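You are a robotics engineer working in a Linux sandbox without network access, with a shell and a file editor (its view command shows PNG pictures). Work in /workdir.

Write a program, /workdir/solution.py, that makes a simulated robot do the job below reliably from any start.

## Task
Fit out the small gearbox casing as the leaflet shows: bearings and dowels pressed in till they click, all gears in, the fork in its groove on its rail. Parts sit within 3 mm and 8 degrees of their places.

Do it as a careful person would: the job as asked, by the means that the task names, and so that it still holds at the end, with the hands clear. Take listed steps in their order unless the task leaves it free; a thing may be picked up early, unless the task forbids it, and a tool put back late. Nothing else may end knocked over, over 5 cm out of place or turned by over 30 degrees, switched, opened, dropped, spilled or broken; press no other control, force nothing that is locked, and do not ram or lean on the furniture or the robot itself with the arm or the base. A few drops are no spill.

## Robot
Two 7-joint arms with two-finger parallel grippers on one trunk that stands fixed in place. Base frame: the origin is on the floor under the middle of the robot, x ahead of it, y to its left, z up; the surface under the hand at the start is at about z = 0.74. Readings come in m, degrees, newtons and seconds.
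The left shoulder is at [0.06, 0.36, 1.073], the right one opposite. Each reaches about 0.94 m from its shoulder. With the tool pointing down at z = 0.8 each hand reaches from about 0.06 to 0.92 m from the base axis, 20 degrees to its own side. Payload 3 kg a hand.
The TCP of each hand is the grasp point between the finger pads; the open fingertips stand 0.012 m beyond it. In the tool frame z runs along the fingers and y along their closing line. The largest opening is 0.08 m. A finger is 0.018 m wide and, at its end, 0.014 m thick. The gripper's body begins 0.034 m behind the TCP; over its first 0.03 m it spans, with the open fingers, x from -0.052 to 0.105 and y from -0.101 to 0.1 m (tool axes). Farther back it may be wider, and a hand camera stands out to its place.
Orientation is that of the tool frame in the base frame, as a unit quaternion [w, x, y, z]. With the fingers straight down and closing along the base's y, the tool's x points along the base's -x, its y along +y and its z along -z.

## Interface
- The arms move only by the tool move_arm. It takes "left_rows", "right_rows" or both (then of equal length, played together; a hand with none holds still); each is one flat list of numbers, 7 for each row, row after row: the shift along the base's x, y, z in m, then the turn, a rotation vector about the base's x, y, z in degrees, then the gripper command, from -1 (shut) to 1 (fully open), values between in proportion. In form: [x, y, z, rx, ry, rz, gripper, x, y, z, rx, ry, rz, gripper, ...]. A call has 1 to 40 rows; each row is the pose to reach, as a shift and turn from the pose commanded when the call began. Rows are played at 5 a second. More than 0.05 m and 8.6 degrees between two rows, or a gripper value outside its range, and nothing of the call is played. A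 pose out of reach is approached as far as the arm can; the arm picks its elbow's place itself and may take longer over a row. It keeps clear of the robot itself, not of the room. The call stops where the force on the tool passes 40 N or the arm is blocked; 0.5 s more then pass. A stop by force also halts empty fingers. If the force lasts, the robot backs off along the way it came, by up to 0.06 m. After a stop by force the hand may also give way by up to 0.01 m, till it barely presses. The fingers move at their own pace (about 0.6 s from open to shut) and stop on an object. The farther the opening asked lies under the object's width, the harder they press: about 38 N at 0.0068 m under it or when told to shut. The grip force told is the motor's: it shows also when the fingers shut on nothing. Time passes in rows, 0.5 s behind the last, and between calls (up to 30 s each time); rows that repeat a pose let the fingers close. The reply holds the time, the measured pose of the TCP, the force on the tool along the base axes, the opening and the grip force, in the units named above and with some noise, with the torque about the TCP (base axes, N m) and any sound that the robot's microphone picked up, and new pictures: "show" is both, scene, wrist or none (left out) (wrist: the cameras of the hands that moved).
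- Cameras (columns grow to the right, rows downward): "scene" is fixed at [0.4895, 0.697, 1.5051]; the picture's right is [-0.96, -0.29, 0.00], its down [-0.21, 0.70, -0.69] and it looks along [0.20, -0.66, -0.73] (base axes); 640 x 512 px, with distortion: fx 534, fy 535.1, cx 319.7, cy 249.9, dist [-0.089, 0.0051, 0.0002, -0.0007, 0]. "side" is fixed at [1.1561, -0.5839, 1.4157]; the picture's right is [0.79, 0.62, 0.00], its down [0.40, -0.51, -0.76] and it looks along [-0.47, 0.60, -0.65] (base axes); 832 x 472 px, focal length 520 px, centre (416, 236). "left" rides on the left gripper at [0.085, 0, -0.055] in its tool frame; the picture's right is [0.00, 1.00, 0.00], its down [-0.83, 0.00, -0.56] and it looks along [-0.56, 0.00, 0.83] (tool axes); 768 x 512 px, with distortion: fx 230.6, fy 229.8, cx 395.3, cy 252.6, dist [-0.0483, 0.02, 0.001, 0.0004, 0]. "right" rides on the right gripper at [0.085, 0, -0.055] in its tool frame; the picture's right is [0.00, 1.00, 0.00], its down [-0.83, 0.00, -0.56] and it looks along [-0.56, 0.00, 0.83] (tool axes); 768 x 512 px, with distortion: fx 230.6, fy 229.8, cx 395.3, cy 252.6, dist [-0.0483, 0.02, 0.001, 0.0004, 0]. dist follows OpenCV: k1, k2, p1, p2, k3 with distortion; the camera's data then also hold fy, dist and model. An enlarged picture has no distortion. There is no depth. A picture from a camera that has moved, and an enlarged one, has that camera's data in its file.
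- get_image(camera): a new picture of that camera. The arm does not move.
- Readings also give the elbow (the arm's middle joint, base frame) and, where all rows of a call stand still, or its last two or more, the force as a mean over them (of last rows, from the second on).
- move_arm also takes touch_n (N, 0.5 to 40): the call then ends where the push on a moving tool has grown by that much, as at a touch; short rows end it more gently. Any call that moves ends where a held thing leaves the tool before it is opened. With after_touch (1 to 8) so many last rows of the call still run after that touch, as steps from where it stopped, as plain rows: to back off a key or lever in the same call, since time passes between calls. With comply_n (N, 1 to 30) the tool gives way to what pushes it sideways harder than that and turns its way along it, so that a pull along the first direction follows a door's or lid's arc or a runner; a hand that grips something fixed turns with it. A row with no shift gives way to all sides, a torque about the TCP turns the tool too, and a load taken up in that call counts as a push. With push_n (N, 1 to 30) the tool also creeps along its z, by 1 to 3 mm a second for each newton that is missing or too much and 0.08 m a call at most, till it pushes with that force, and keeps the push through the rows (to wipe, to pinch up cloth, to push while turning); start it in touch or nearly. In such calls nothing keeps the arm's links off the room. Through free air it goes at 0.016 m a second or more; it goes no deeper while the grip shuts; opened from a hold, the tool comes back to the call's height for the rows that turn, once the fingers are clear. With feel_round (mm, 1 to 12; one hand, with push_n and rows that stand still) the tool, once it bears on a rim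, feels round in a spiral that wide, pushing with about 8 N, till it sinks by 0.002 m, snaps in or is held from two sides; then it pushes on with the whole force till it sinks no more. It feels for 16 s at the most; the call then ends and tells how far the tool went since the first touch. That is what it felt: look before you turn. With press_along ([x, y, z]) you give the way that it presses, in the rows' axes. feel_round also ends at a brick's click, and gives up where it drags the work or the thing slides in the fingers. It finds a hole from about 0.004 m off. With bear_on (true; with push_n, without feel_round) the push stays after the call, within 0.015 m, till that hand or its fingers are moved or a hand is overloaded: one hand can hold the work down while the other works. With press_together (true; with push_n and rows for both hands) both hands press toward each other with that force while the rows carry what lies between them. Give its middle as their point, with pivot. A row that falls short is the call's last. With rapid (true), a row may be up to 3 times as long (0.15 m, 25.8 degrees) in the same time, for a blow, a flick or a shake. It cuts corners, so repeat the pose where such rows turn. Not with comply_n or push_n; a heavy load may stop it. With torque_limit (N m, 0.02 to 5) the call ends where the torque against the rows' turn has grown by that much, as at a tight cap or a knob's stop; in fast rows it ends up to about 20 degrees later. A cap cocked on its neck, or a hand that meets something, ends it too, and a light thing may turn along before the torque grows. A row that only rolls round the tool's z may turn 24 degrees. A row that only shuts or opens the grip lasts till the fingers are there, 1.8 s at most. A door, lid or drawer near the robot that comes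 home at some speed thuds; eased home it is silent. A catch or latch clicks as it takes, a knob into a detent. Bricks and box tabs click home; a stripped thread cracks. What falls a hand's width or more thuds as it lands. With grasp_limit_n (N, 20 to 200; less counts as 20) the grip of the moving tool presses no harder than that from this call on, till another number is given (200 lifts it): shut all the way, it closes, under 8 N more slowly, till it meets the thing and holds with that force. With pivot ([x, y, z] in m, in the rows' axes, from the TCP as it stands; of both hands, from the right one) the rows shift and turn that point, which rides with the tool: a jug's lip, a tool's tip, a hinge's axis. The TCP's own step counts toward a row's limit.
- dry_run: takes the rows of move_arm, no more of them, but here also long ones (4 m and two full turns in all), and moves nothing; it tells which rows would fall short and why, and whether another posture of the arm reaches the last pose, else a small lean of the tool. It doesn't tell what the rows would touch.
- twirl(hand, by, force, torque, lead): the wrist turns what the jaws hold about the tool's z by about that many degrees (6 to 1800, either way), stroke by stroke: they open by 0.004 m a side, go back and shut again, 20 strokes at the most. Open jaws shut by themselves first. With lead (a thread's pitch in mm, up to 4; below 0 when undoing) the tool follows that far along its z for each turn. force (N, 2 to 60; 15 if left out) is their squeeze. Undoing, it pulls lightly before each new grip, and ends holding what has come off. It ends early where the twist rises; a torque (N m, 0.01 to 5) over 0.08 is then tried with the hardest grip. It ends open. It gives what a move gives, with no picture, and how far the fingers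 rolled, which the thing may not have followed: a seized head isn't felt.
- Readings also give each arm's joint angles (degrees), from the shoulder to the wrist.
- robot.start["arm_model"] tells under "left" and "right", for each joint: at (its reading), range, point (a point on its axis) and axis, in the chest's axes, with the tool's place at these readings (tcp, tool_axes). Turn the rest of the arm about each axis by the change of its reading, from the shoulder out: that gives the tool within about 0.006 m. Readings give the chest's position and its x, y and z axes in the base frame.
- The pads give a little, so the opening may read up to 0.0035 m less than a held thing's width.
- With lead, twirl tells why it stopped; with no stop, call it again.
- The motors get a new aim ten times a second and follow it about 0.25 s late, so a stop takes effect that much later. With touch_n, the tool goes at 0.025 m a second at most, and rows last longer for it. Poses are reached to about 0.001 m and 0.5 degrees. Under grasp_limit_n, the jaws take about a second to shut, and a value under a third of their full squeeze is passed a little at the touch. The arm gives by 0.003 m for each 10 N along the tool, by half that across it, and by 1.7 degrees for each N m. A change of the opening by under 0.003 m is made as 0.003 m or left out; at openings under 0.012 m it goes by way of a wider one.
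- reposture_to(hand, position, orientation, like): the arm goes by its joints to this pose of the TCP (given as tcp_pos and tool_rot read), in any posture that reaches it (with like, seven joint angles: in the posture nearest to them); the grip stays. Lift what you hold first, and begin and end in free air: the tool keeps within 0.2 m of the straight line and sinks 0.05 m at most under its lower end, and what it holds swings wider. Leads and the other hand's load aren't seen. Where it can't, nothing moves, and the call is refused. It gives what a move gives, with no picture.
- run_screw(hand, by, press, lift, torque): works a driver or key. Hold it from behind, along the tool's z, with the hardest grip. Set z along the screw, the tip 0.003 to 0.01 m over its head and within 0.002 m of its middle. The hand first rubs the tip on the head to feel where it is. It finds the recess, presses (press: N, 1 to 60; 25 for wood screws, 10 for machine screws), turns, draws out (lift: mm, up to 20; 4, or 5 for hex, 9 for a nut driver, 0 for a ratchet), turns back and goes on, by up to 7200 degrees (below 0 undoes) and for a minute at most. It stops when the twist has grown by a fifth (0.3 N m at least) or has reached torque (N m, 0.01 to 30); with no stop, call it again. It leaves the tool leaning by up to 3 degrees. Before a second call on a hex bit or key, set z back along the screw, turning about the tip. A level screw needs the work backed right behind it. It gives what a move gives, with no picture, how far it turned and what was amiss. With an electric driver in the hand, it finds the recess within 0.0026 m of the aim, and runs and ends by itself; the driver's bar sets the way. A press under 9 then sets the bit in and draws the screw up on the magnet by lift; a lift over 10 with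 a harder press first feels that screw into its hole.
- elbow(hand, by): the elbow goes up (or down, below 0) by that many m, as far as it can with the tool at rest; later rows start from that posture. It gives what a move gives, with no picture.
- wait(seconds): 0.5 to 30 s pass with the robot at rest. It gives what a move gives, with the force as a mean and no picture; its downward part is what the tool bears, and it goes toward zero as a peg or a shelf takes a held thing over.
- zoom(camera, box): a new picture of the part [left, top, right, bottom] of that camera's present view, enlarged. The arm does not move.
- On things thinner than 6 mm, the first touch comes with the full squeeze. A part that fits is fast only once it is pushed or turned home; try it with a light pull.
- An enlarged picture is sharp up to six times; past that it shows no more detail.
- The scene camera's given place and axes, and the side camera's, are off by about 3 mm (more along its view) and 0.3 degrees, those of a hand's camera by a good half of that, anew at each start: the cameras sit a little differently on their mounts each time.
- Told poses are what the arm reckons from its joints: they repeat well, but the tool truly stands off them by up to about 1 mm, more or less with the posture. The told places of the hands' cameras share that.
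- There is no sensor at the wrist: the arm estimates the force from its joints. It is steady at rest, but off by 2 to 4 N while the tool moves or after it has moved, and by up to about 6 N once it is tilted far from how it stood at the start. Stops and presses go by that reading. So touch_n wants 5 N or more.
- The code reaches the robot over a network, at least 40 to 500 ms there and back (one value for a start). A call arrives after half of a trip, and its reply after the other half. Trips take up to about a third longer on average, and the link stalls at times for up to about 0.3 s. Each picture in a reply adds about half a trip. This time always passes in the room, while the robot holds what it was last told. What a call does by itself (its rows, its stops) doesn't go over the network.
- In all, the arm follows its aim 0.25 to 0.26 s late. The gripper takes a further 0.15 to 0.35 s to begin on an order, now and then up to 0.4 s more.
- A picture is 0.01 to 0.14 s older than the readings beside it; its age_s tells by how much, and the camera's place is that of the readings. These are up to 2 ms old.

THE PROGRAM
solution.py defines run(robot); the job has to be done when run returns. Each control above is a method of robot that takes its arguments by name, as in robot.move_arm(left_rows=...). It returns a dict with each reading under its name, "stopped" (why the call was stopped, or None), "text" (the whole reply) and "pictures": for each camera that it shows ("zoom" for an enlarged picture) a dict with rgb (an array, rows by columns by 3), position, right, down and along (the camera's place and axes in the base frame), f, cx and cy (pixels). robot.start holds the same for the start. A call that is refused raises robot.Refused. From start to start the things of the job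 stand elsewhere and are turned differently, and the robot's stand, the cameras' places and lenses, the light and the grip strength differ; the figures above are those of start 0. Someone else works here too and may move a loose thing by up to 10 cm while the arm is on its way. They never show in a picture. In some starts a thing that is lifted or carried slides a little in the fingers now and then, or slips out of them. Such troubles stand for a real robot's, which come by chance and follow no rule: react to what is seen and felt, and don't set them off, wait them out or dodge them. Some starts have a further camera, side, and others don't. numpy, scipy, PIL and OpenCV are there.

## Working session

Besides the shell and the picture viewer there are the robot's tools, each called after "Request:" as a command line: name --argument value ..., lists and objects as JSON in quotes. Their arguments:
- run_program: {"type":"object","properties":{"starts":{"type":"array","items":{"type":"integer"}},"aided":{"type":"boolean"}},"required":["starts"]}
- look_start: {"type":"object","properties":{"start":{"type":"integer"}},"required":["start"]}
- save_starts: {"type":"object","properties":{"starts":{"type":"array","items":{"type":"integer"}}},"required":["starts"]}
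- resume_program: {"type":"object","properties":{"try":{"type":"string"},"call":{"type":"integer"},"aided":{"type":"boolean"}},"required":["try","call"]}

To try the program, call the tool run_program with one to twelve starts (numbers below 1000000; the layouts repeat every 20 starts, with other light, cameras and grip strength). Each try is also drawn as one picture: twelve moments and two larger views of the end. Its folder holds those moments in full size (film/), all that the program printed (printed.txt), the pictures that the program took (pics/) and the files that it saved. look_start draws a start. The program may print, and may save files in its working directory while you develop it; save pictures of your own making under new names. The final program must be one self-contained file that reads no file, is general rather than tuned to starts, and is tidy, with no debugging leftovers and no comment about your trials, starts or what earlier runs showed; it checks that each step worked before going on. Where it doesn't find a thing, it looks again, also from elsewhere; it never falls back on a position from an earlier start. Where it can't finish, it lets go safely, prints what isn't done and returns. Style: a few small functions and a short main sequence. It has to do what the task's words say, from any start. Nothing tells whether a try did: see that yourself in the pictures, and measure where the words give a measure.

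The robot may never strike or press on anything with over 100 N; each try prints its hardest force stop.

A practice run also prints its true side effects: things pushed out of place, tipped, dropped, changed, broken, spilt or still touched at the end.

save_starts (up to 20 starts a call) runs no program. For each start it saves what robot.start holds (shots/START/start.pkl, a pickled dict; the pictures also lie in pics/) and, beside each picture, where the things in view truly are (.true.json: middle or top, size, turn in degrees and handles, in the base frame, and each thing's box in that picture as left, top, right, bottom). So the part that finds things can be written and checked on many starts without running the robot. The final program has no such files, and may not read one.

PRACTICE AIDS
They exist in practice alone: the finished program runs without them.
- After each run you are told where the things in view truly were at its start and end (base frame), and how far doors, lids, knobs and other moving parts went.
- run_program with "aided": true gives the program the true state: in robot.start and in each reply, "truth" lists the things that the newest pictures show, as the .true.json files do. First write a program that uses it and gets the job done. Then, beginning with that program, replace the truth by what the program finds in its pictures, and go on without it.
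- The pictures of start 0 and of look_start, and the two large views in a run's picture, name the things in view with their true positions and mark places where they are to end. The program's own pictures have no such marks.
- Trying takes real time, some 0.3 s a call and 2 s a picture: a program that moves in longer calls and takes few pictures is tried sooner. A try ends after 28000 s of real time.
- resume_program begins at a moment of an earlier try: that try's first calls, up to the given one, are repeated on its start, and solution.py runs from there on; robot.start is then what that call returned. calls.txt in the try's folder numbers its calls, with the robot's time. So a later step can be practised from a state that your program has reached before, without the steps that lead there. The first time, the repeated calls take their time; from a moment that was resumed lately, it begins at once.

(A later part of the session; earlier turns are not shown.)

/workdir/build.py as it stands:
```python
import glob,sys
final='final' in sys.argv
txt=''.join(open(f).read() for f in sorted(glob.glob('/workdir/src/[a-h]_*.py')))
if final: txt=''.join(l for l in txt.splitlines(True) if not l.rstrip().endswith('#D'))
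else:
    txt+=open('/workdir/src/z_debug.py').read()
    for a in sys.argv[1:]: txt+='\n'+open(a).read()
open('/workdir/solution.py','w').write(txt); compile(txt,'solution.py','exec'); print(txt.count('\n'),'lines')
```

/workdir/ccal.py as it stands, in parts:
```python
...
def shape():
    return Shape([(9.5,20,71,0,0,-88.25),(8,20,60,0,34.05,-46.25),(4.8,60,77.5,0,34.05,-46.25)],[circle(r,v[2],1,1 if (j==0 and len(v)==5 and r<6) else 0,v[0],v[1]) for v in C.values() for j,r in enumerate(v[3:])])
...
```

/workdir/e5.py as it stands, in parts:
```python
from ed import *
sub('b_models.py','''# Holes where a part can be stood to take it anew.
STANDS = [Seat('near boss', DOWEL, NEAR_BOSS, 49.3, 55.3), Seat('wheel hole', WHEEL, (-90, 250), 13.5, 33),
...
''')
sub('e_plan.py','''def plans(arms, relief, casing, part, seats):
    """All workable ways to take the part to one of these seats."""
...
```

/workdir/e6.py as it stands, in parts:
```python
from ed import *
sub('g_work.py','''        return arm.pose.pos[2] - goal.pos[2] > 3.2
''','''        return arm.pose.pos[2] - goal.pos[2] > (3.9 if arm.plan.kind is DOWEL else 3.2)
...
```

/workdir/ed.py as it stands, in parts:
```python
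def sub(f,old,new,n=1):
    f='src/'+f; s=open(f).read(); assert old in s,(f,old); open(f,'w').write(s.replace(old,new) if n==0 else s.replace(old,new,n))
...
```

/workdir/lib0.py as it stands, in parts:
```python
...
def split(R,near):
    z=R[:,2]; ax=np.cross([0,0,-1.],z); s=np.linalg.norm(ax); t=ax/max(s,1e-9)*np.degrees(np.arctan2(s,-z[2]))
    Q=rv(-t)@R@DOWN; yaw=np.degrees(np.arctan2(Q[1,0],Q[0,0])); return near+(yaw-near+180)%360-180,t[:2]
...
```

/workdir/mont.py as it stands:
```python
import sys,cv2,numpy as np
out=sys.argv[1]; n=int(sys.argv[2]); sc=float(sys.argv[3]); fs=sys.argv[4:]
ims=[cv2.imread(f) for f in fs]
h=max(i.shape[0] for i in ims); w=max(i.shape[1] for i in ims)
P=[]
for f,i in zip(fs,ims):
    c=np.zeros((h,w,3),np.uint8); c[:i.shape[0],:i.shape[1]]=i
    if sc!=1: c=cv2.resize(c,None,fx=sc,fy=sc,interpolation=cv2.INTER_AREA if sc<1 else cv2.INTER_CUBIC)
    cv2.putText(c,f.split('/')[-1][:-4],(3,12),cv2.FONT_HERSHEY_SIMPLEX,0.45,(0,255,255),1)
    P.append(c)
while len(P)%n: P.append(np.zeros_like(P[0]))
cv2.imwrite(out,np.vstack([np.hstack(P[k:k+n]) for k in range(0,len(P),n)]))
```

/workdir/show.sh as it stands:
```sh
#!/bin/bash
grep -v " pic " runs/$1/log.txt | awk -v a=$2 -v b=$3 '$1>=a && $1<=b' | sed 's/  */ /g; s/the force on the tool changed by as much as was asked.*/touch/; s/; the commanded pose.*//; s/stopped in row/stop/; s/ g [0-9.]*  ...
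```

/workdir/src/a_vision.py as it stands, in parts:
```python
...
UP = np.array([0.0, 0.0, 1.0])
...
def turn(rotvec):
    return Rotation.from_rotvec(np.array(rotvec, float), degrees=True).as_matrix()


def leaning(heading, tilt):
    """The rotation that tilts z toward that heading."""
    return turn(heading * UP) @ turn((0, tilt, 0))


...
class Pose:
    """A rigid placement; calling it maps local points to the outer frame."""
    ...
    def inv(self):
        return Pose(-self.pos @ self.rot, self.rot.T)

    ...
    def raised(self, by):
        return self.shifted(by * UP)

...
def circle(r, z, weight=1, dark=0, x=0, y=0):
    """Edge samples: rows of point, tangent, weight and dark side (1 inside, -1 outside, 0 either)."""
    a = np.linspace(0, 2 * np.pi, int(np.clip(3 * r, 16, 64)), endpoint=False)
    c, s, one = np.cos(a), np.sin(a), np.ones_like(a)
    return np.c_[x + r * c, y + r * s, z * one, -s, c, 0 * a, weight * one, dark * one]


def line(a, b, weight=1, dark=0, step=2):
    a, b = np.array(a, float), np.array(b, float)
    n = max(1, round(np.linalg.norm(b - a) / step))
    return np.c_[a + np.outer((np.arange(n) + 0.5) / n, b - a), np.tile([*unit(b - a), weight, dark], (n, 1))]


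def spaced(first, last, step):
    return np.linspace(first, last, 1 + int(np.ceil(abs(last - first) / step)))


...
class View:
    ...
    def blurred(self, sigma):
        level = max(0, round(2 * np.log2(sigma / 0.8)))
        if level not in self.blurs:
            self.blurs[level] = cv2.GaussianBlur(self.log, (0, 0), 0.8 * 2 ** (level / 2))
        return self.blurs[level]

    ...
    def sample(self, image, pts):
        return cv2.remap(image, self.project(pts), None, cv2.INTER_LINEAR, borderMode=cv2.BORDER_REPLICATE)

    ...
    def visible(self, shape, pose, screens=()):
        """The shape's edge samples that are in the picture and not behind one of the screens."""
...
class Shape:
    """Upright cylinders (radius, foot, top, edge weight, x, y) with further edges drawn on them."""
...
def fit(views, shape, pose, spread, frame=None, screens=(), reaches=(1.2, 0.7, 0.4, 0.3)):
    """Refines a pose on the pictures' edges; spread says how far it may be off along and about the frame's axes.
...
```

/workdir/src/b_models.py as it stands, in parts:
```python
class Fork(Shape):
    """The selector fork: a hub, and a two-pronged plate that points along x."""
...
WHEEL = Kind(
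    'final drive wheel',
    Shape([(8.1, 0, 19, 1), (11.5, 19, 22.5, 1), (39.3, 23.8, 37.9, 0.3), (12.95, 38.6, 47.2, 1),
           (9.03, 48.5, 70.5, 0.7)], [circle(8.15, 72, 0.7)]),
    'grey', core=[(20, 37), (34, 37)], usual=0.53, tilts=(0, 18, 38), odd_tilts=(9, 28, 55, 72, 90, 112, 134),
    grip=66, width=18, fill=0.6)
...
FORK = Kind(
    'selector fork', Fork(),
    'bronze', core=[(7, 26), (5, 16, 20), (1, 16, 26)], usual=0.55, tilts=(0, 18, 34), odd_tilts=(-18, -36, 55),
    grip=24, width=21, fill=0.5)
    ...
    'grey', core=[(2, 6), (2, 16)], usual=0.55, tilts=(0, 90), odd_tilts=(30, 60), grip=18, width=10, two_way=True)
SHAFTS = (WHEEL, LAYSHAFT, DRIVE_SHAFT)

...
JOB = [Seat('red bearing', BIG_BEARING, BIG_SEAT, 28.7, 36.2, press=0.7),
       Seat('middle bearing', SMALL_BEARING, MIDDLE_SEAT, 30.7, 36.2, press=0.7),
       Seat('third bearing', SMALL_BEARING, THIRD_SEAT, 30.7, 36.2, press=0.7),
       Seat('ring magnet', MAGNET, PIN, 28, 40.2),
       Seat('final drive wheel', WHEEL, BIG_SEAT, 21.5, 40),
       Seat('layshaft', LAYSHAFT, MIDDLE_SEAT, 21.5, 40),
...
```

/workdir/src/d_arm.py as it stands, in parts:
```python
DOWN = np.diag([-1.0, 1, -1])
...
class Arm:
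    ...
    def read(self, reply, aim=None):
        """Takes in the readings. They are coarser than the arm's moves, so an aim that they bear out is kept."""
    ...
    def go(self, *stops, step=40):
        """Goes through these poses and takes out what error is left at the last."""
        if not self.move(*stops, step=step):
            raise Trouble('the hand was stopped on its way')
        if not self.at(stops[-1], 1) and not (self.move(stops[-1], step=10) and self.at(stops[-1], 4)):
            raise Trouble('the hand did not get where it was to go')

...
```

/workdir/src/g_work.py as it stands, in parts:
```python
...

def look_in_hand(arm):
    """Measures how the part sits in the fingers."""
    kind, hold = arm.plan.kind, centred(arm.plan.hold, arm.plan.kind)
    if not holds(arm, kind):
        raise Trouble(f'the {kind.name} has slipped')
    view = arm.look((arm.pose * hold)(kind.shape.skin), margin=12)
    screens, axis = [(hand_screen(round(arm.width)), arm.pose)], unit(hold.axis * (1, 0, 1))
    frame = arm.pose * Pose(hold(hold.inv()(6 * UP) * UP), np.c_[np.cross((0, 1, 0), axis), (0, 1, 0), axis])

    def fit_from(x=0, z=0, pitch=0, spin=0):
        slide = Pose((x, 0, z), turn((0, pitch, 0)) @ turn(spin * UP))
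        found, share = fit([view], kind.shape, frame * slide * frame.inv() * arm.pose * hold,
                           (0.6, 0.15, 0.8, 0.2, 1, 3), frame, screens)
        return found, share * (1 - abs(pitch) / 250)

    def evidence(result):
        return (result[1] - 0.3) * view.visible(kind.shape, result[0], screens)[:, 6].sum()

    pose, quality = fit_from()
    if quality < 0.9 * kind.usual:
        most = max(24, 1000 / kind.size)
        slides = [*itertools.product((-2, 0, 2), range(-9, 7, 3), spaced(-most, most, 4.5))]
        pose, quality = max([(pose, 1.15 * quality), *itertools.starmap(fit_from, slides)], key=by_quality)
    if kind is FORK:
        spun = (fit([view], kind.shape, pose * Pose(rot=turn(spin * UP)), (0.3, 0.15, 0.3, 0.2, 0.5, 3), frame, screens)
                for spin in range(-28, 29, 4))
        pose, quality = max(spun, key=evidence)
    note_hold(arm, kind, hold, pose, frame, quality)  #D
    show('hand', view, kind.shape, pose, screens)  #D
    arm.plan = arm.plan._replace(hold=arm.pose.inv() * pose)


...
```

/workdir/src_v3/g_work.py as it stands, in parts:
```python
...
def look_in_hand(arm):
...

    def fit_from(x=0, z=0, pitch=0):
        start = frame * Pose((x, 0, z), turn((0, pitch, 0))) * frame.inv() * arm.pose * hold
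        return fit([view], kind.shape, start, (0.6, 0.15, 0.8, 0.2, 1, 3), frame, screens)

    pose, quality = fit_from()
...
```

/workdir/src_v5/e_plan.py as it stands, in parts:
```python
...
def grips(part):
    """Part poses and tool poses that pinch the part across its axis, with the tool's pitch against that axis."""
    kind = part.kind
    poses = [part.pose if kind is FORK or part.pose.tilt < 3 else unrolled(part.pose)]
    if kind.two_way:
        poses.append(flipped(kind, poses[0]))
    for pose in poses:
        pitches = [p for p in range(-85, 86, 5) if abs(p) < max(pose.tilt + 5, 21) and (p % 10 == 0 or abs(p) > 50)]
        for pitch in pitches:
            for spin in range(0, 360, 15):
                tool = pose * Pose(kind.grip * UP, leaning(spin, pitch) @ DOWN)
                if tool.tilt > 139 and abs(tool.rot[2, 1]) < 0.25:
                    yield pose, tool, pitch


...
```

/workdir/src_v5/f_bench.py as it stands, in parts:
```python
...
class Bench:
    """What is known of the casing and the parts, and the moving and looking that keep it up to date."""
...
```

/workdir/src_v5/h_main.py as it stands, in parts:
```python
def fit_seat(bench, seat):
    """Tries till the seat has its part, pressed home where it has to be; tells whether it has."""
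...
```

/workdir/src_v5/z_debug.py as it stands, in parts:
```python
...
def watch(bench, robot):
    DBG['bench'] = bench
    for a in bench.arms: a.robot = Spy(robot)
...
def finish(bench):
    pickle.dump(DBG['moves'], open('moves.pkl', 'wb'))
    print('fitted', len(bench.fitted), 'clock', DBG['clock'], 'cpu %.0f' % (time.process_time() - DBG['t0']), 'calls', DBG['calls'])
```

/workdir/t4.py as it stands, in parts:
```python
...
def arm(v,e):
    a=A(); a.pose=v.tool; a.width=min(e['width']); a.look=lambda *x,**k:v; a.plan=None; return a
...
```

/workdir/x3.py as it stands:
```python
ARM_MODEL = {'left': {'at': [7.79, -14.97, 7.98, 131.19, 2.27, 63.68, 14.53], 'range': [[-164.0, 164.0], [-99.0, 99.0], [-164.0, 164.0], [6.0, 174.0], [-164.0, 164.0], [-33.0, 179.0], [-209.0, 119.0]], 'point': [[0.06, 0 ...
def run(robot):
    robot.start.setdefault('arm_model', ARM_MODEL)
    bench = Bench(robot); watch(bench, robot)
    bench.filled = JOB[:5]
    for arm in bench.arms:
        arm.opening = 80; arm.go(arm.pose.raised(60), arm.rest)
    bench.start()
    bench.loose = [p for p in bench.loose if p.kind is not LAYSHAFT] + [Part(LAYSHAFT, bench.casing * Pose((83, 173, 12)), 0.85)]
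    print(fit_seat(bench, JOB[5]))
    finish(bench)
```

View /workdir/m1.png

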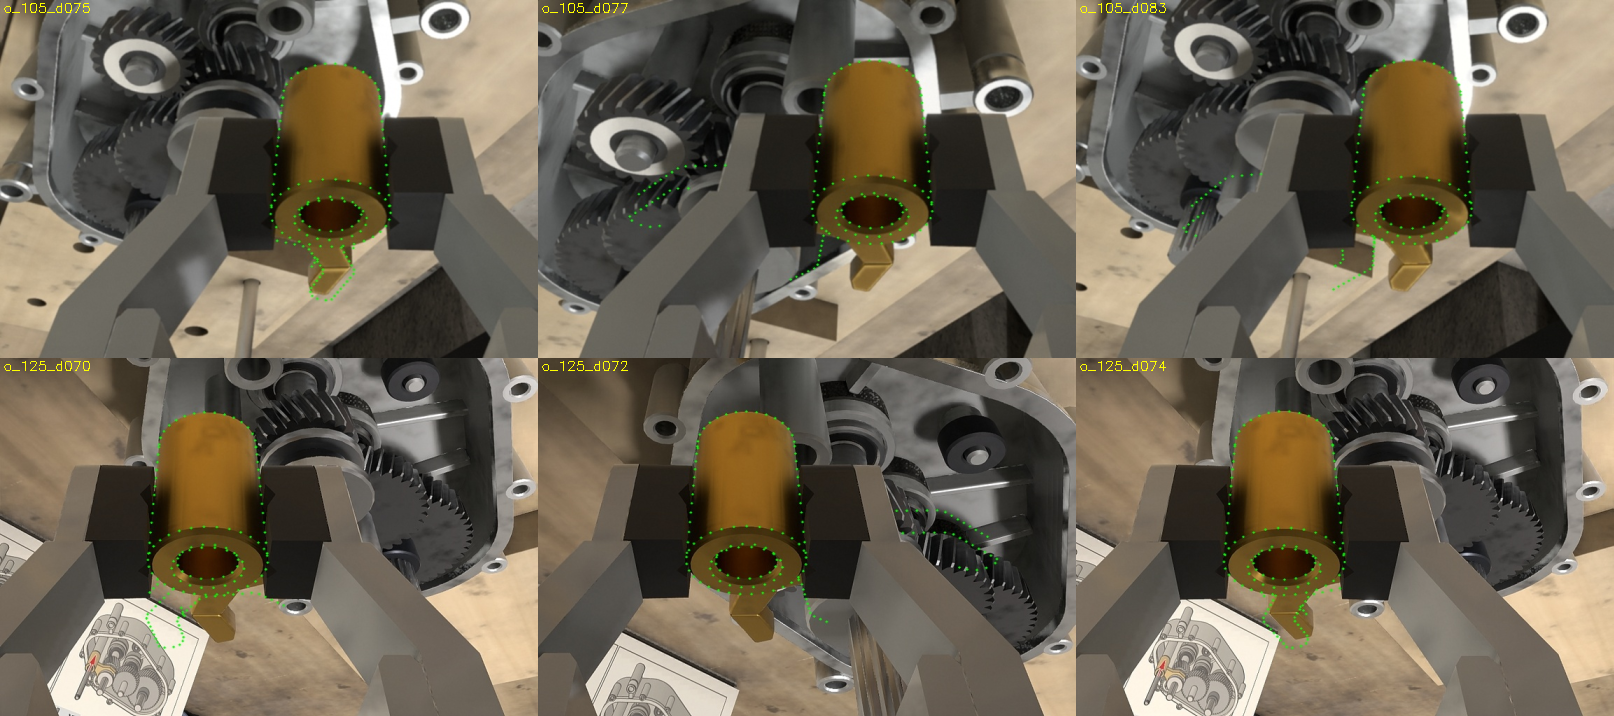

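```bash
cd /workdir && export OMP_NUM_THREADS=1 OPENBLAS_NUM_THREADS=1 && python - <<'E'
from ed import *
sub('g_work.py',"""    def evidence(result):
        return (result[1] - 0.3) * view.visible(kind.shape, result[0], screens)[:, 6].sum()

    pose, quality = fit_from()
""","""    pose, quality = fit_from()
""")
sub('g_work.py',"""    if kind is FORK:
        spun = (fit([view], kind.shape, pose * Pose(rot=turn(spin * UP)), (0.3, 0.15, 0.3, 0.2, 0.5, 3), frame, screens)
                for spin in range(-28, 29, 4))
        pose, quality = max(spun, key=evidence)
""","""    if kind is FORK:
        pose, quality = fit([view], kind.shape, spun(view, pose, screens), (0.3, 0.1, 0.3, 0.1, 0.5, 1), frame, screens)
""")
sub('g_work.py',"""    def fit_from(x=0, z=0, pitch=0, spin=0):
        slide = Pose((x, 0, z), turn((0, pitch, 0)) @ turn(spin * UP))
        found, share = fit([view], kind.shape, frame * slide * frame.inv() * arm.pose * hold,
                           (0.6, 0.15, 0.8, 0.2, 1, 3), frame, screens)
""","""    def fit_from(x=0, z=0, pitch=0):
        start = frame * Pose((x, 0, z), turn((0, pitch, 0))) * frame.inv() * arm.pose * hold
        found, share = fit([view], kind.shape, start, (0.6, 0.15, 0.8, 0.2, 1, 1), frame, screens)
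""")
sub('g_work.py',"slides = [*itertools.product((-2, 0, 2), range(-9, 7, 3), spaced(-most, most, 4.5))]","slides = itertools.product((-2, 0, 2), range(-9, 7, 3), spaced(-most, most, 4.5))")
sub('g_work.py','def look_in_hand','''def spun(view, pose, screens):
    """The fork's pose, turned about its hub so that the prongs lie best on what has the hub's colour."""
    def yellow(pts):
        return view.sample(view.blurred(1), pts[None])[0] @ (0, 1, -1)

    def cover(spin):
        pts = view.visible(PRONGS, pose * Pose(rot=turn(spin * UP)), screens)[:, :3]
        return (np.clip((yellow(pts) - 0.7 * hub) / 0.1, -1, 1).sum() if len(pts) else 0) - abs(spin) / 5

    hub = np.median(yellow(pose(circle(8, 28)[:, :3])))
    print('hub %.2f' % hub, [round(cover(s)) for s in range(-30, 31, 3)])
    return pose * Pose(rot=turn(max(range(-30, 31), key=cover) * UP))


def look_in_hand''')
sub('b_models.py',"SHAFTS = (WHEEL","""PRONGS = Shape(FORK.shape.solids[:1] * (1, 1, 1, 0, 1, 1), [
    line((x0, k * (y0 + side), Fork.OVER), (x1, k * (y1 + side), Fork.OVER), step=1) for k in (1, -1) for side in (-2, 2)
    for x0, y0, x1, y1 in ((12, 4, 26, 8.5), (26, 8.5, 35.7, 16.6), (35.7, 16.6, 47, 16.6))])
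SHAFTS = (WHEEL""")
sub('e_plan.py',"""                tool = pose * Pose(kind.grip * UP, leaning(spin, pitch) @ DOWN)
""","""                over_plate = 7 * (kind is FORK and 15 < spin % 180 < 165)
                tool = pose * Pose((kind.grip + over_plate) * UP, leaning(spin, pitch) @ DOWN)
""")
E
python build.py; python t9.py '024_start1[012]5'; python t9.py '021_start[89]*' | awk '/^hub/{print; next}{print $1,$2,$3,$4,$9,$10,$11,$12,$13,$14,$15,$16,$17,$18}'
```

```text
1849 lines
hub 0.59 [-49, -43, -42, -33, -39, -41, -46, -47, -46, -43, -11, 1, 39, 20, 10, -26, -36, -47, -58, -77, -87]
024_start105 d075_hand q 0.73 new-old (-3.36 -0.05 -0.31) ang 9.5 new-true (1.38 -1.47 0.89) old-true (4.74 -1.42 1.21) 1.5s
hub 0.60 [-51, -46, -41, -39, -34, -40, -45, -50, -49, -49, -42, -9, 3, 31, 17, -7, -28, -40, -53, -77, -82]
024_start105 d077_hand q 0.70 new-old (-3.22 -0.21 -0.16) ang 9.2 new-true (1.58 -0.88 0.89) old-true (4.80 -0.67 1.05) 1.5s
hub 0.59 [-51, -48, -42, -43, -33, -41, -44, -47, -48, -48, -45, -13, -1, 38, 18, 3, -26, -36, -50, -64, -80]
024_start105 d079_hand q 0.72 new-old (-3.38 -0.27 -0.21) ang 9.8 new-true (1.25 -1.45 0.66) old-true (4.63 -1.18 0.87) 1.7s
hub 0.60 [-51, -48, -44, -40, -33, -37, -41, -45, -48, -48, -47, -19, -4, 34, 19, 11, -25, -34, -48, -63, -79]
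024_start105 d081_hand q 0.73 new-old (-3.02 -0.33 0.15) ang 8.8 new-true (1.43 -0.92 1.18) old-true (4.45 -0.59 1.03) 1.5s
hub 0.58 [-51, -48, -44, -39, -33, -37, -40, -44, -47, -48, -45, -14, -2, 37, 19, 11, -25, -36, -48, -60, -79]
024_start105 d083_hand q 0.72 new-old (0.62 -0.28 0.75) ang 1.5 new-true (1.96 -1.06 1.50) old-true (1.34 -0.78 0.75) 1.5s
hub 0.59 [-43, -34, -39, -42, -49, -44, -44, -30, -3, 23, 45, 19, 3, -26, -37, -45, -63, -69, -70, -72, -49]
024_start105 d085_hand q 0.77 new-old (0.74 -2.77 1.89) ang 1.7 new-true (1.55 -0.84 0.11) old-true (0.81 1.93 -1.78) 1.7s
hub 0.58 [-41, -35, -42, -45, -50, -47, -47, -31, -3, 26, 42, 16, -6, -29, -41, -48, -72, -75, -79, -79, -53]
024_start105 d087_hand q 0.74 new-old (-2.71 -1.36 16.4) ang 26.7 new-true (0.90 -0.97 0.91) old-true (3.61 0.39 -15.5) 1.4s
hub 0.60 [-47, -50, -52, -54, -69, -62, -55, -27, 7, 21, 45, 9, -6, -38, -44, -46, -48, -48, -48, -46, -41]
024_start105 d091_hand q 0.78 new-old (0.03 0.01 -0.05) ang 0.2 new-true (0.23 -1.48 0.23) old-true (0.20 -1.49 0.29) 1.4s
hub 0.60 [-46, -49, -51, -53, -68, -61, -54, -27, 10, 20, 45, 13, -4, -36, -43, -45, -47, -47, -47, -47, -41]
024_start105 d093_hand q 0.75 new-old (0.02 0.00 -0.00) ang 0.1 new-true (-0.09 -1.58 0.51) old-true (-0.11 -1.58 0.51) 1.4s
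hub 0.36 [-24, -17, -9, -4, -4, -3, -2, -2, -1, -1, 0, -1, -1, -2, -2, -3, -4, -4, -5, -16, -21]
024_start115 d070_hand q 1.03 new-old (0.12 0.12 0.01) ang 0.4 new-true (-0.05 -0.22 -0.27) old-true (-0.18 -0.34 -0.28) 1.3s
hub 0.42 [-22, -16, -6, -4, -4, -3, -2, -2, -1, -1, 0, -1, -1, -2, -2, -3, -4, -4, -6, -16, -22]
024_start115 d072_hand q 0.97 new-old (-0.08 0.06 0.03) ang 0.1 new-true (0.44 -0.55 -0.31) old-true (0.52 -0.60 -0.34) 0.0s
hub 0.39 [-22, -16, -7, -4, -4, -3, -2, -2, -1, -1, 0, -1, -1, -2, -2, -3, -4, -4, -5, -16, -21]
024_start115 d074_hand q 0.99 new-old (0.02 0.11 0.05) ang 0.1 new-true (0.63 0.07 -0.79) old-true (0.61 -0.04 -0.84) 0.0s
hub 0.39 [-22, -16, -7, -4, -4, -3, -2, -2, -1, -1, 0, -1, -1, -2, -2, -3, -4, -4, -5, -16, -21]
024_start115 d076_hand q 0.98 new-old (-0.47 2.41 0.60) ang 2.7 new-true (0.02 -0.14 -0.55) old-true (0.49 -2.55 -1.14) 0.0s
hub 0.40 [-26, -17, -12, -4, -4, -3, -2, -2, -1, -1, 0, -1, -1, -2, -2, -3, -4, -4, -5, -13, -18]
024_start115 d078_hand q 1.00 new-old (-6.1 3.43 2.56) ang 16.3 new-true (0.78 -0.38 -1.16) old-true (6.8 -3.81 -3.72) 1.3s
hub 0.35 [-44, -41, -39, -35, -32, -24, -15, -11, -1, -1, 0, -1, -1, -2, -2, -3, -4, -4, -5, -5, -6]
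024_start115 d080_hand q 0.90 new-old (-11.7 2.15 3.91) ang 24.1 new-true (5.7 0.71 -0.66) old-true (17.4 -1.43 -4.57) 1.3s
hub 0.57 [-84, -86, -88, -89, -89, -83, -71, -34, 27, 62, 128, 61, 4, -36, -69, -82, -88, -88, -87, -86, -82]
024_start115 d087_hand q 0.70 new-old (0.08 -0.06 -0.18) ang 0.2 new-true (0.87 -0.13 -0.33) old-true (0.79 -0.07 -0.15) 1.8s
hub 0.57 [-83, -85, -86, -87, -86, -81, -69, -36, 27, 52, 128, 60, 3, -31, -68, -81, -87, -86, -87, -86, -82]
024_start115 d089_hand q 0.78 new-old (0.03 0.07 0.08) ang 0.2 new-true (0.23 -1.26 -1.05) old-true (0.21 -1.33 -1.13) 1.8s
hub 0.56 [-83, -86, -87, -88, -88, -83, -72, -36, 21, 47, 120, 58, 0, -35, -68, -82, -88, -87, -87, -86, -82]
024_start115 d091_hand q 0.72 new-old (0.08 0.04 0.07) ang 0.2 new-true (0.43 -0.53 -0.48) old-true (0.35 -0.57 -0.55) 1.7s
hub 0.57 [-83, -86, -87, -88, -86, -83, -70, -36, 22, 46, 122, 56, 3, -34, -67, -82, -87, -87, -87, -86, -82]
024_start115 d093_hand q 0.69 new-old (0.20 -0.12 0.05) ang 0.3 new-true (0.69 -0.90 -1.07) old-true (0.49 -0.78 -1.12) 1.7s
hub 0.63 [-95, -78, -70, -52, -46, -31, -25, 17, 22, 28, -3, -25, -48, -48, -49, -45, -40, -32, -39, -41, -47]
024_start125 d070_hand q 0.81 new-old (1.81 -0.16 -0.21) ang 5.2 new-true (-0.86 -1.29 0.85) old-true (-2.67 -1.13 1.06) 1.5s
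hub 0.62 [-93, -80, -76, -54, -45, -33, -23, 15, 22, 36, -2, -18, -47, -48, -51, -43, -38, -34, -38, -40, -47]
024_start125 d072_hand q 0.82 new-old (1.37 -0.13 -0.04) ang 4.0 new-true (-1.27 -0.47 1.28) old-true (-2.65 -0.34 1.32) 1.5s
hub 0.61 [-88, -81, -77, -56, -49, -37, -28, 8, 18, 36, -1, -13, -48, -51, -51, -45, -42, -32, -37, -40, -46]
024_start125 d074_hand q 0.82 new-old (0.20 -0.16 -0.00) ang 0.8 new-true (-1.38 -1.38 1.35) old-true (-1.59 -1.22 1.35) 1.5s
hub 0.61 [-82, -94, -79, -66, -52, -47, -36, -24, 15, 20, 28, -6, -23, -51, -51, -51, -44, -41, -34, -42, -42]
024_start125 d076_hand q 0.85 new-old (-0.43 -0.02 0.92) ang 2.1 new-true (-1.74 -1.44 1.35) old-true (-1.31 -1.42 0.44) 1.4s
hub 0.62 [-54, -67, -69, -72, -75, -76, -72, -40, 30, 51, 137, 126, 84, 43, -2, -23, -33, -37, -38, -41, -45]
021_start82 d066_hand q 0.69 ang 0.1 new-true (-0.47 -0.51 -0.55) old-true (-0.42 -0.55 -0.59)
hub 0.62 [-47, -60, -66, -69, -73, -73, -67, -36, 34, 54, 142, 130, 89, 45, -1, -20, -30, -36, -38, -42, -46]
021_start82 d068_hand q 0.70 ang 0.2 new-true (-0.16 -0.63 -0.09) old-true (-0.21 -0.64 -0.05)
hub 0.68 [-69, -75, -85, -84, -80, -74, -65, -30, 32, 81, 156, 92, 49, -17, -54, -74, -79, -81, -83, -85, -83]
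021_start84 d169_hand q 0.87 ang 0.1 new-true (-0.39 0.69 0.48) old-true (-0.36 0.70 0.52)
hub 0.69 [-70, -76, -85, -84, -80, -74, -63, -29, 33, 81, 156, 91, 44, -20, -59, -77, -82, -84, -86, -87, -86]
021_start84 d171_hand q 0.87 ang 0.1 new-true (0.07 -0.16 0.97) old-true (0.08 -0.16 0.98)
hub 0.70 [-80, -82, -82, -86, -83, -76, -62, -23, 39, 87, 154, 87, 38, -24, -61, -76, -82, -85, -83, -82, -80]
021_start87 d066_hand q 0.83 ang 0.2 new-true (-0.73 1.06 -0.65) old-true (-0.77 1.07 -0.60)
hub 0.71 [-80, -83, -84, -86, -82, -76, -62, -25, 39, 86, 155, 86, 35, -27, -63, -76, -82, -86, -84, -83, -80]
021_start87 d068_hand q 0.86 ang 0.1 new-true (-0.11 1.06 -1.01) old-true (-0.10 1.09 -0.97)
hub 0.67 [-67, -74, -85, -85, -81, -75, -65, -31, 33, 77, 156, 89, 48, -15, -54, -73, -78, -81, -83, -84, -82]
021_start88 d072_hand q 0.85 ang 0.1 new-true (-0.12 0.47 -0.75) old-true (-0.11 0.45 -0.79)
hub 0.65 [-68, -74, -85, -85, -81, -75, -65, -31, 32, 77, 156, 94, 47, -18, -57, -75, -80, -82, -85, -86, -84]
021_start88 d074_hand q 0.86 ang 0.0 new-true (-1.27 0.58 -0.18) old-true (-1.27 0.56 -0.20)
hub 0.60 [-20, -7, -31, -49, -56, -67, -71, -70, -66, -60, -21, 41, 62, 147, 116, 86, 44, 2, -14, -30, -41]
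021_start92 d071_hand q 0.72 ang 0.2 new-true (0.61 -1.98 -0.19) old-true (0.69 -2.13 -0.32)
hub 0.60 [-53, -59, -68, -74, -72, -67, -60, -22, 39, 70, 150, 126, 86, 47, 2, -15, -29, -41, -48, -54, -59]
021_start92 d073_hand q 0.76 ang 0.1 new-true (0.17 -2.14 -0.94) old-true (0.18 -2.21 -0.99)
hub 0.60 [-52, -59, -68, -73, -73, -67, -60, -24, 38, 70, 150, 124, 86, 46, 2, -15, -29, -40, -47, -53, -59]
021_start92 d075_hand q 0.74 ang 0.3 new-true (-0.13 -2.32 -0.96) old-true (-0.13 -2.52 -1.11)
hub 0.64 [-60, -70, -75, -75, -73, -70, -61, -27, 42, 60, 151, 117, 81, 36, -15, -32, -48, -55, -59, -65, -70]
021_start93 d069_hand q 0.68 ang 0.1 new-true (-0.91 1.07 -0.82) old-true (-0.89 1.06 -0.82)
hub 0.64 [-59, -68, -75, -74, -73, -69, -63, -28, 39, 60, 154, 118, 81, 33, -16, -32, -48, -55, -60, -65, -71]
021_start93 d071_hand q 0.71 ang 0.3 new-true (-0.86 0.79 -1.13) old-true (-0.81 0.74 -1.10)
hub 0.61 [-83, -85, -86, -86, -87, -82, -69, -33, 17, 54, 111, 60, 1, -33, -69, -80, -85, -85, -85, -85, -82]
021_start95 d070_hand q 0.81 ang 0.1 new-true (0.45 0.65 -0.50) old-true (0.39 0.63 -0.56)
hub 0.60 [-83, -85, -86, -86, -86, -83, -70, -35, 17, 49, 112, 55, 8, -32, -68, -81, -86, -85, -86, -85, -82]
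021_start95 d072_hand q 0.80 ang 0.2 new-true (0.74 0.96 -0.06) old-true (0.66 1.00 0.05)
hub 0.45 [-49, -47, -44, -39, -49, -45, -48, -16, 6, 39, 52, 25, 8, -26, -39, -46, -47, -52, -41, -42, -42]
021_start96 d069_hand q 0.85 ang 0.2 new-true (-0.30 0.70 -0.16) old-true (-0.33 0.70 -0.07)
hub 0.54 [-49, -47, -45, -39, -49, -46, -52, -24, 1, 35, 52, 24, 2, -29, -44, -45, -44, -50, -41, -38, -39]
021_start96 d071_hand q 0.84 ang 0.0 new-true (-0.22 0.32 0.36) old-true (-0.24 0.30 0.40)
hub 0.68 [-62, -69, -79, -79, -76, -71, -60, -27, 37, 73, 156, 105, 69, 4, -38, -56, -64, -68, -71, -74, -76]
021_start97 d069_hand q 0.87 ang 0.2 new-true (-0.58 -0.19 -0.89) old-true (-0.57 -0.18 -0.87)
hub 0.66 [-63, -69, -79, -80, -78, -72, -63, -27, 35, 76, 156, 103, 69, 1, -39, -57, -64, -69, -72, -75, -77]
021_start97 d071_hand q 0.77 ang 0.0 new-true (-1.05 -0.11 -0.73) old-true (-1.07 -0.15 -0.77)
hub 0.69 [-54, -65, -72, -84, -83, -80, -76, -67, -35, 26, 65, 155, 123, 57, 3, -44, -72, -80, -82, -84, -85]
021_start98 d072_hand q 0.84 ang 0.1 new-true (-0.32 1.04 -0.39) old-true (-0.32 0.93 -0.58)
hub 0.69 [-67, -74, -84, -83, -80, -74, -63, -30, 34, 80, 156, 95, 51, -17, -56, -74, -80, -82, -84, -86, -84]
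021_start98 d074_hand q 0.84 ang 0.0 new-true (0.22 0.94 -0.96) old-true (0.23 0.92 -0.99)
```

```bash
cd /workdir && python - <<'E'
from ed import *
sub('g_work.py',"    print('hub %.2f' % hub, [round(cover(s)) for s in range(-30, 31, 3)])\n","")
s=open('x3.py').read().split('\n')[0]
open('x4.py','w').write(s+'''
def run(robot):
    robot.start.setdefault('arm_model', ARM_MODEL)
    bench = Bench(robot); watch(bench, robot)
    bench.filled = JOB[:2]
    for arm in bench.arms:
        arm.opening = 80; arm.go(arm.pose.raised(60), arm.rest)
    bench.start()
    print(fit_seat(bench, JOB[2]))
    finish(bench)
''')
E
python build.py x4.py; awk '/===== selector fork/{f++} f==1' runs/024_start115/log.txt | grep -v " pic " | sed 's/  */ /g' | cut -c1-200 | head -50
```

```text
1859 lines
 370 ===== selector fork
 378 seen selector fork 0.98 (33.3 -337.5 24.3) t34
 378 plan 1.9 r pick(y-36 t4) place(y90 t30) -> selector fork contact 16.5
 381 close wide 0.70
 381 close selector fork 0.73 (-0.47 0.55 2.44) 34.23
 381 part est (711.6 -381.0 758.5) tilt 34.38 low 0.31 est-true (0.59 -1.04 0.51) true tilt 34.00
 381 plan 1.7 r pick(y-36 t4) place(y90 t30) -> selector fork contact 16.5
 385 mv r 6 touch_n at (702.8 -374.6 778.1) err (0.27 0.69 0.17) 0.00 F (-0.70 -1.70 1.70) w 27.00 g 0.10 q [-17,44,16,101,-14,41,42] 
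 393 hold 1.05 shift (0.03 -0.02 -0.68) rot (-0.07 1.75 0.53) w 19.80
 393 hand est (676.8 -139.3 876.7) tilt 1.83 low 103.80 est-true (-0.18 -0.34 -0.28) true tilt 1.00
 393 refit (-0.69 -1.64 0.11) 0.04 0.23 0.41
 400 mv r 8 touch_n at (676.1 -161.3 853.9) err (-0.05 0.18 -0.58) 0.00 F (-0.30 1.30 0.30) w 19.80 g 28.10 q [-40,54,56,110,-20,33,-72] 
 400 hold 1.07 shift (0.13 -0.01 -0.06) rot (-0.08 -0.43 -0.10) w 19.80
 400 hand est (676.5 -140.6 842.7) tilt 0.00 low 69.15 est-true (0.52 -0.60 -0.34) true tilt 3.00
 400 refit (-0.00 0.09 0.02) 0.00 0.25 0.35
 403 mv r 4 touch_n at (675.9 -161.3 838.4) err (-0.52 -0.62 -0.15) 0.00 F (-0.80 0.30 0.90) w 19.80 g 27.80 q [-39,56,55,110,-21,32,-72] 
 407 mv r 18 touch_n at (676.0 -146.7 838.6) err (0.08 -6.4 0.25) 0.00 F (-0.20 -1.20 -1.80) w 19.80 g 28.00 q [-37,56,55,109,-21,32,-71] stopped in row 17 (right hand): the force on the tool changed 
 408 mv r 13 touch_n at (676.1 -146.6 838.5) err (0.18 -13.3 0.15) 0.00 F (-0.10 -1.10 -1.40) w 19.80 g 28.20 q [-37,56,55,109,-21,32,-71] stopped in row 5 (right hand): the force on the tool changed 
 410 !! again: the fork did not go into its groove
 413 hold 1.00 shift (-0.05 0.27 -0.04) rot (-0.02 -0.12 -0.06) w 19.80
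 413 hand est (676.6 -141.0 878.2) tilt 0.00 low 104.46 est-true (0.61 -0.04 -0.84) true tilt 3.00
 413 refit (0.26 -0.12 -0.09) 0.01 0.29 0.42
 419 mv r 8 touch_n at (675.9 -161.3 853.9) err (0.18 -0.35 0.36) 0.00 F (0.50 0.90 -0.20) w 19.80 g 28.20 q [-40,53,56,110,-20,33,-72] 
 419 hold 0.81 shift (-2.05 0.66 0.37) rot (0.03 2.41 -1.13) w 19.80
 419 hand est (676.5 -143.5 842.9) tilt 0.00 low 69.75 est-true (0.49 -2.55 -1.14) true tilt 2.00
 419 refit (-0.24 0.06 0.02) 0.03 0.19 0.35
 424 mv r 4 touch_n at (674.2 -159.4 837.3) err (-0.03 0.42 0.75) 0.00 F (0.10 0.60 -0.60) w 19.80 g 27.60 q [-40,57,56,110,-20,32,-74] 
 427 mv r 18 touch_n at (674.6 -147.1 837.2) err (0.38 -8.7 -0.15) 0.00 F (1.30 -2.30 -1.50) w 19.80 g 28.10 q [-39,56,55,111,-21,28,-74] stopped in row 14 (right hand): the force on the tool changed 
 429 mv r 15 touch_n at (674.8 -146.9 837.1) err (0.58 -15.5 -0.25) 2.70 F (1.00 -2.40 -1.50) w 19.80 g 28.40 q [-39,56,55,111,-21,28,-74] stopped in row 5 (right hand): the force on the tool changed 
 430 !! again: the fork did not go into its groove
 433 hold 0.46 shift (0.46 1.89 0.40) rot (-0.46 3.82 -15.2) w 19.80
 433 hand est (679.8 -141.8 876.3) tilt 0.00 low 102.66 est-true (6.8 -3.81 -3.72) true tilt 5.00
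 433 refit (0.29 0.05 -0.00) 0.03 0.17 0.39
 433 replan 0.90
 437 hold 0.41 shift (3.89 8.0 9.6) rot (0.35 0.16 -22.8) w 19.80
 437 hand est (681.4 -141.4 877.4) tilt 0.00 low 100.42 est-true (17.4 -1.43 -4.57) true tilt 8.00
 437 refit (-0.29 0.14 0.12) 0.01 0.21 0.38
 437 replan inf
 437 !! again: the selector fork has turned too far in the fingers
 437 !! the selector fork has turned too far in the fingers
 451 mv r 15 touch_n at (702.8 -374.6 778.1) err (0.60 -0.14 0.17) 0.00 F (-0.70 0.70 0.90) w 19.80 g 28.20 q [-19,44,18,101,-15,41,43] 
```

Request:
resume_program --try "024_start100" --call 93 --aided true

```text
start 100: the program ran to its end; ended at 320 s after 82 calls; force stops 0; side effects: none; picture: runs/025_start100/film.png
truly, at the start (base frame, m): ring magnet middle [0.613, -0.002, 0.757], turned -132.0 degrees; final drive wheel middle [0.685, 0.373, 0.772], turned 78.0 degrees; two-gear layshaft middle [0.74, 0.175, 0.791], turned -90.0 degrees; reverse gear middle [0.775, -0.17, 0.758], turned -90.0 degrees; grooved drive shaft middle [0.75, 0.265, 0.804], turned -90.0 degrees; bronze selector fork middle [0.717, -0.356, 0.751], turned 147.0 degrees; selector rail middle [0.63, 0.165, 0.797], turned -90.0 degrees; red-sealed bearing middle [0.599, -0.138, 0.758], turned -170.0 degrees; small sealed bearing middle [0.597, -0.081, 0.757], turned 162.0 degrees; small sealed bearing middle [0.655, -0.19, 0.757], turned -90.0 degrees; locating dowel middle [0.777, -0.376, 0.745], turned -57.0 degrees; locating dowel middle [0.63, -0.348, 0.745], turned -17.0 degrees; casing parts board middle [0.69, 0.0, 0.756], turned -90.0 degrees; small gearbox casing middle [0.723, 0.001, 0.785], turned -90.0 degrees
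truly, at the end (base frame, m): ring magnet middle [0.613, -0.002, 0.757], turned -132.0 degrees; final drive wheel middle [0.685, 0.373, 0.772], turned 78.0 degrees; two-gear layshaft middle [0.74, 0.175, 0.791], turned -90.0 degrees; reverse gear middle [0.775, -0.17, 0.758], turned -90.0 degrees; grooved drive shaft middle [0.75, 0.265, 0.804], turned -90.0 degrees; bronze selector fork middle [0.717, -0.356, 0.751], turned 147.0 degrees; selector rail middle [0.63, 0.165, 0.797], turned -90.0 degrees; red-sealed bearing middle [0.725, 0.057, 0.774], turned 160.0 degrees; small sealed bearing middle [0.725, 0.005, 0.775], turned 102.0 degrees; small sealed bearing middle [0.725, -0.041, 0.775], turned -130.0 degrees; locating dowel middle [0.777, -0.376, 0.745], turned -57.0 degrees; locating dowel middle [0.63, -0.348, 0.745], turned -17.0 degrees; small gearbox casing middle [0.723, 0.001, 0.785], turned -90.0 degrees; casing parts board middle [0.69, 0.0, 0.756], turned -90.0 degrees; gearbox leaflet middle [1.035, -0.018, 0.873], turned -108.0 degrees
True
fitted 3 clock 320.0 cpu 19 calls 80
```

```bash
cd /workdir && ./show.sh 025_start100 200 400 170 | head -60; python mont.py m1.png 2 0.9 runs/024_start115/d070_hand.jpg runs/024_start115/d072_hand.jpg runs/024_start115/d073_casing.jpg runs/024_start115/d076_hand.jpg
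```

```text
 205 seen drive shaft 1.01 (25.9 260.8 87.1) t1; layshaft 0.98 (15.3 169.5 59.1) t1; ring magnet 1.00 (-113.1 -4.91 27.2) t11; selector rail 0.72 (-97.8 156.1 121.4) t2
 208 seen drive shaft 1.12 (26.3 259.4 86.4) t1; layshaft 1.11 (15.0 170.1 59.0) t1; final drive wheel 0.98 (-40.2 368.9 32.1) t38; selector rail 1.04 (-94.9 159.9 100.8)
 212 seen final drive wheel 1.10 (-40.6 368.2 32.1) t38
 225 seen selector fork 1.08 (-9.6 -359.6 15.2) t17; small bearing 1.12 (-35.6 -121.3 20.6) t1; dowel 0.98 (53.7 -381.5 4.25) t91; dowel 0.91 (-93.1 -352.4 4.76) t97
 229 seen small bearing 1.01 (-35.4 -121.7 20.5) t8; ring magnet 1.14 (-108.1 -8.8 26.5) t6
 232 seen selector rail 1.16 (-93.6 161.0 100.1) t0; ring magnet 0.99 (-108.4 -6.0 26.6) t5
 247 seen drive shaft 1.28 (24.9 259.6 88.8) t1; layshaft 1.09 (14.9 170.6 59.3) t1; selector rail 1.25 (-96.1 159.5 99.2) t1; final drive wheel 0.73 (-41.0 370.2 30.5) t
 250 seen final drive wheel 1.13 (-40.4 368.5 32.0) t38
 253 seen final drive wheel 1.17 (-40.3 368.0 32.1) t38
 253 ===== third bearing
 265 seen small bearing 0.97 (-35.0 -121.9 20.2) t3; reverse gear 1.00 (52.0 -174.7 24.3) t1; ring magnet 1.05 (-110.2 -7.8 24.3) t6
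 265 plan none
 267 close small bearing 1.05 (-0.13 0.39 0.79) 0.42
 267 part est (689.0 -116.8 757.1) tilt 0.00 low 0.69 est-true (0.96 0.21 0.06) true tilt 0.00
 272 drag (-13.4 -32.3 0.00) (684.6 -127.9 774.4 0.00 -0.00 75.0)
 274 mv r 9 touch_n at (684.3 -127.2 775.1) err (-0.33 0.68 0.77) 0.00 F (0.90 -0.80 -1.30) w 0.00 
 276 mv r 5 push_n,press_along at (684.3 -127.4 774.1) err (0.00 -0.20 -1.00) 0.00 F (-3.70 -3.00 8.5) w 0.00 
 279 mv r 13 push_n,press_along at (673.3 -156.5 774.1) err (2.39 3.24 0.00) 0.00 F (3.40 4.40 7.4) w 0.00 
 281 mv r 4 at (670.9 -159.8 809.7) err (-2.40 -3.30 -6.4) 0.00 F (0.80 -1.60 -1.60) w 0.00 
 281 ===== third bearing
 285 seen small bearing 0.93 (-43.6 -148.3 20.1) t3; reverse gear 0.85 (52.1 -174.9 24.3) t0
 285 plan 2.0 r pick(y60 t3) place(y45 t0) -> third bearing contact 3.5
 289 close small bearing 1.14 (-0.47 0.43 1.32) 0.12
 289 part est (680.1 -143.5 757.7) tilt 0.00 low 1.36 est-true (0.06 -0.48 0.73) true tilt 0.00
 289 plan 1.7 r pick(y60 t0) place(y45 t0) -> third bearing contact 3.5
 293 mv r 6 touch_n at (680.1 -143.5 769.2) err (0.64 0.39 -0.23) 0.00 F (0.20 -1.70 -1.70) w 38.30 
 297 hold 0.94 shift (0.01 -0.02 0.00) rot (-0.02 0.21 0.00) w 30.70
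 297 hand est (724.7 -41.9 826.0) tilt 0.07 low 61.63 est-true (0.73 0.12 0.01) true tilt 0.00
 297 refit (1.57 0.25 -0.16) 0.08 0.13 0.49
 302 mv r 8 touch_n at (725.8 -41.2 802.6) err (0.27 0.13 -0.62) 0.00 F (0.20 -1.30 -1.40) w 30.70 
 302 hold 1.03 shift (-0.04 -0.03 0.01) rot (-0.01 0.04 0.00) w 30.70
 302 hand est (726.0 -41.0 790.8) tilt 0.03 low 26.61 est-true (1.00 -0.00 0.83) true tilt 0.00
 302 refit (0.03 0.35 0.28) 0.10 0.20 0.52
 304 over est (725.9 -40.8 784.4) tilt 0.00 low 19.90
 305 mv r 5 touch_n at (725.8 -40.8 788.9) err (-0.07 -0.10 0.38) 0.00 F (0.10 -1.40 0.00) w 30.70 
 305 depth (0.00 0.00 0.00)
 308 check 1.24 (0.12 0.02 0.13) 0.38
 308 check est (726.0 -40.8 776.0) tilt 0.38 low 11.42 est-true (1.01 0.22 0.01) true tilt 0.00
 313 mv r 5 touch_n at (725.9 -40.8 794.4) err (0.01 0.32 0.89) 0.00 F (-0.20 0.70 0.00) w 0.00 
 315 mv r 6 push_n,press_along at (726.6 -40.2 793.4) err (0.71 0.62 -1.01) 0.00 F (-5.9 -1.50 18.7) w 0.00 
 318 mv r 10 push_n,press_along at (726.6 -40.3 792.3) err (0.00 -0.10 -1.10) 0.00 F (-10.7 -5.6 29.9) w 0.00 heard: snap
 318 press 0.09 True
 319 mv r 2 at (725.2 -41.0 806.2) err (-0.69 -0.18 -16.7) 0.00 F (0.60 -0.80 -1.00) w 0.00 
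```

View /workdir/m1.png

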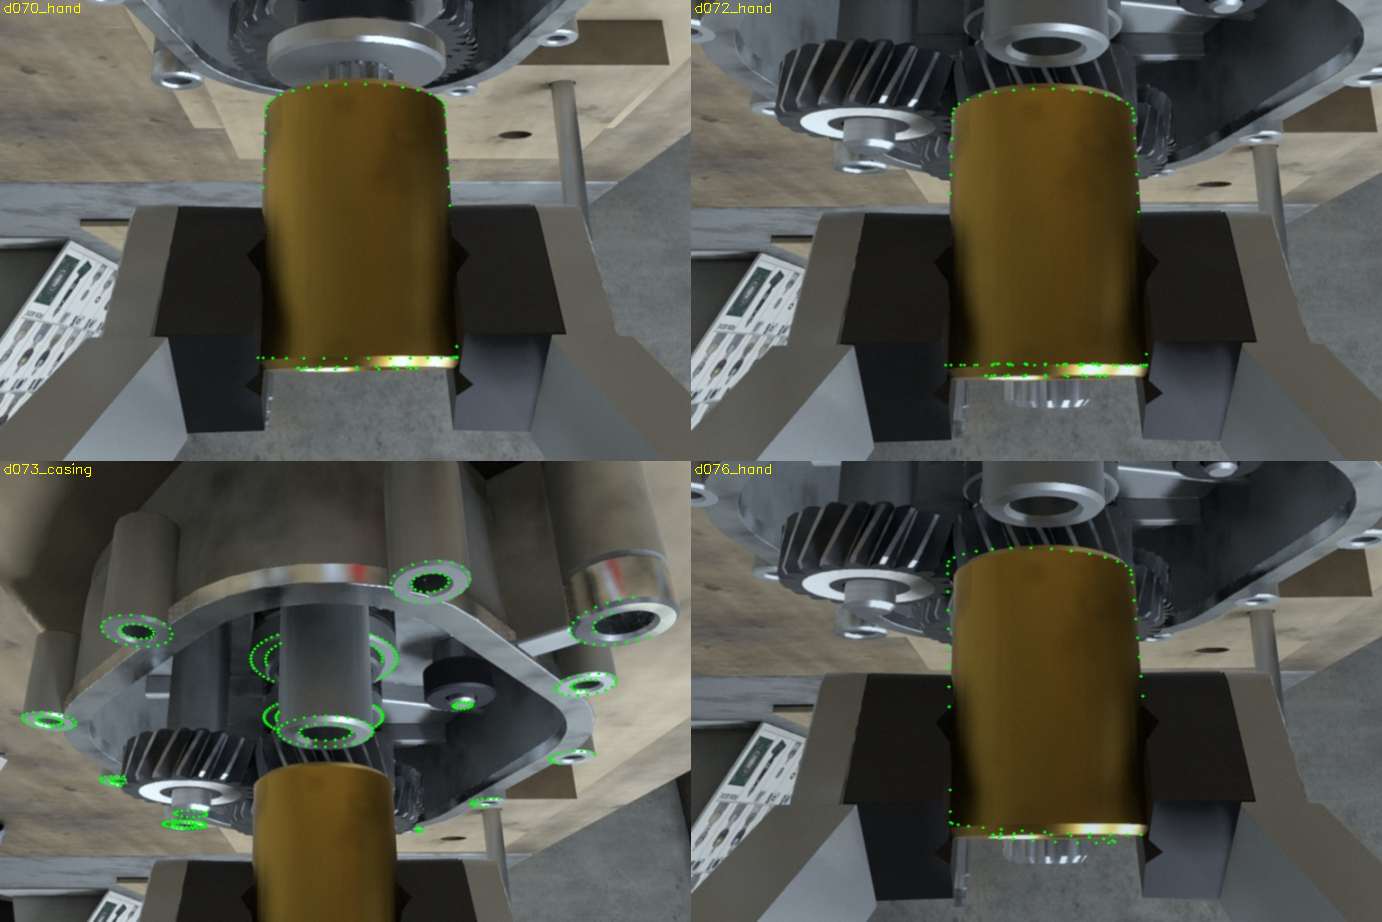

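```bash
cd /workdir && python build.py && cp -r src src_v6
```

```text
1848 lines
```

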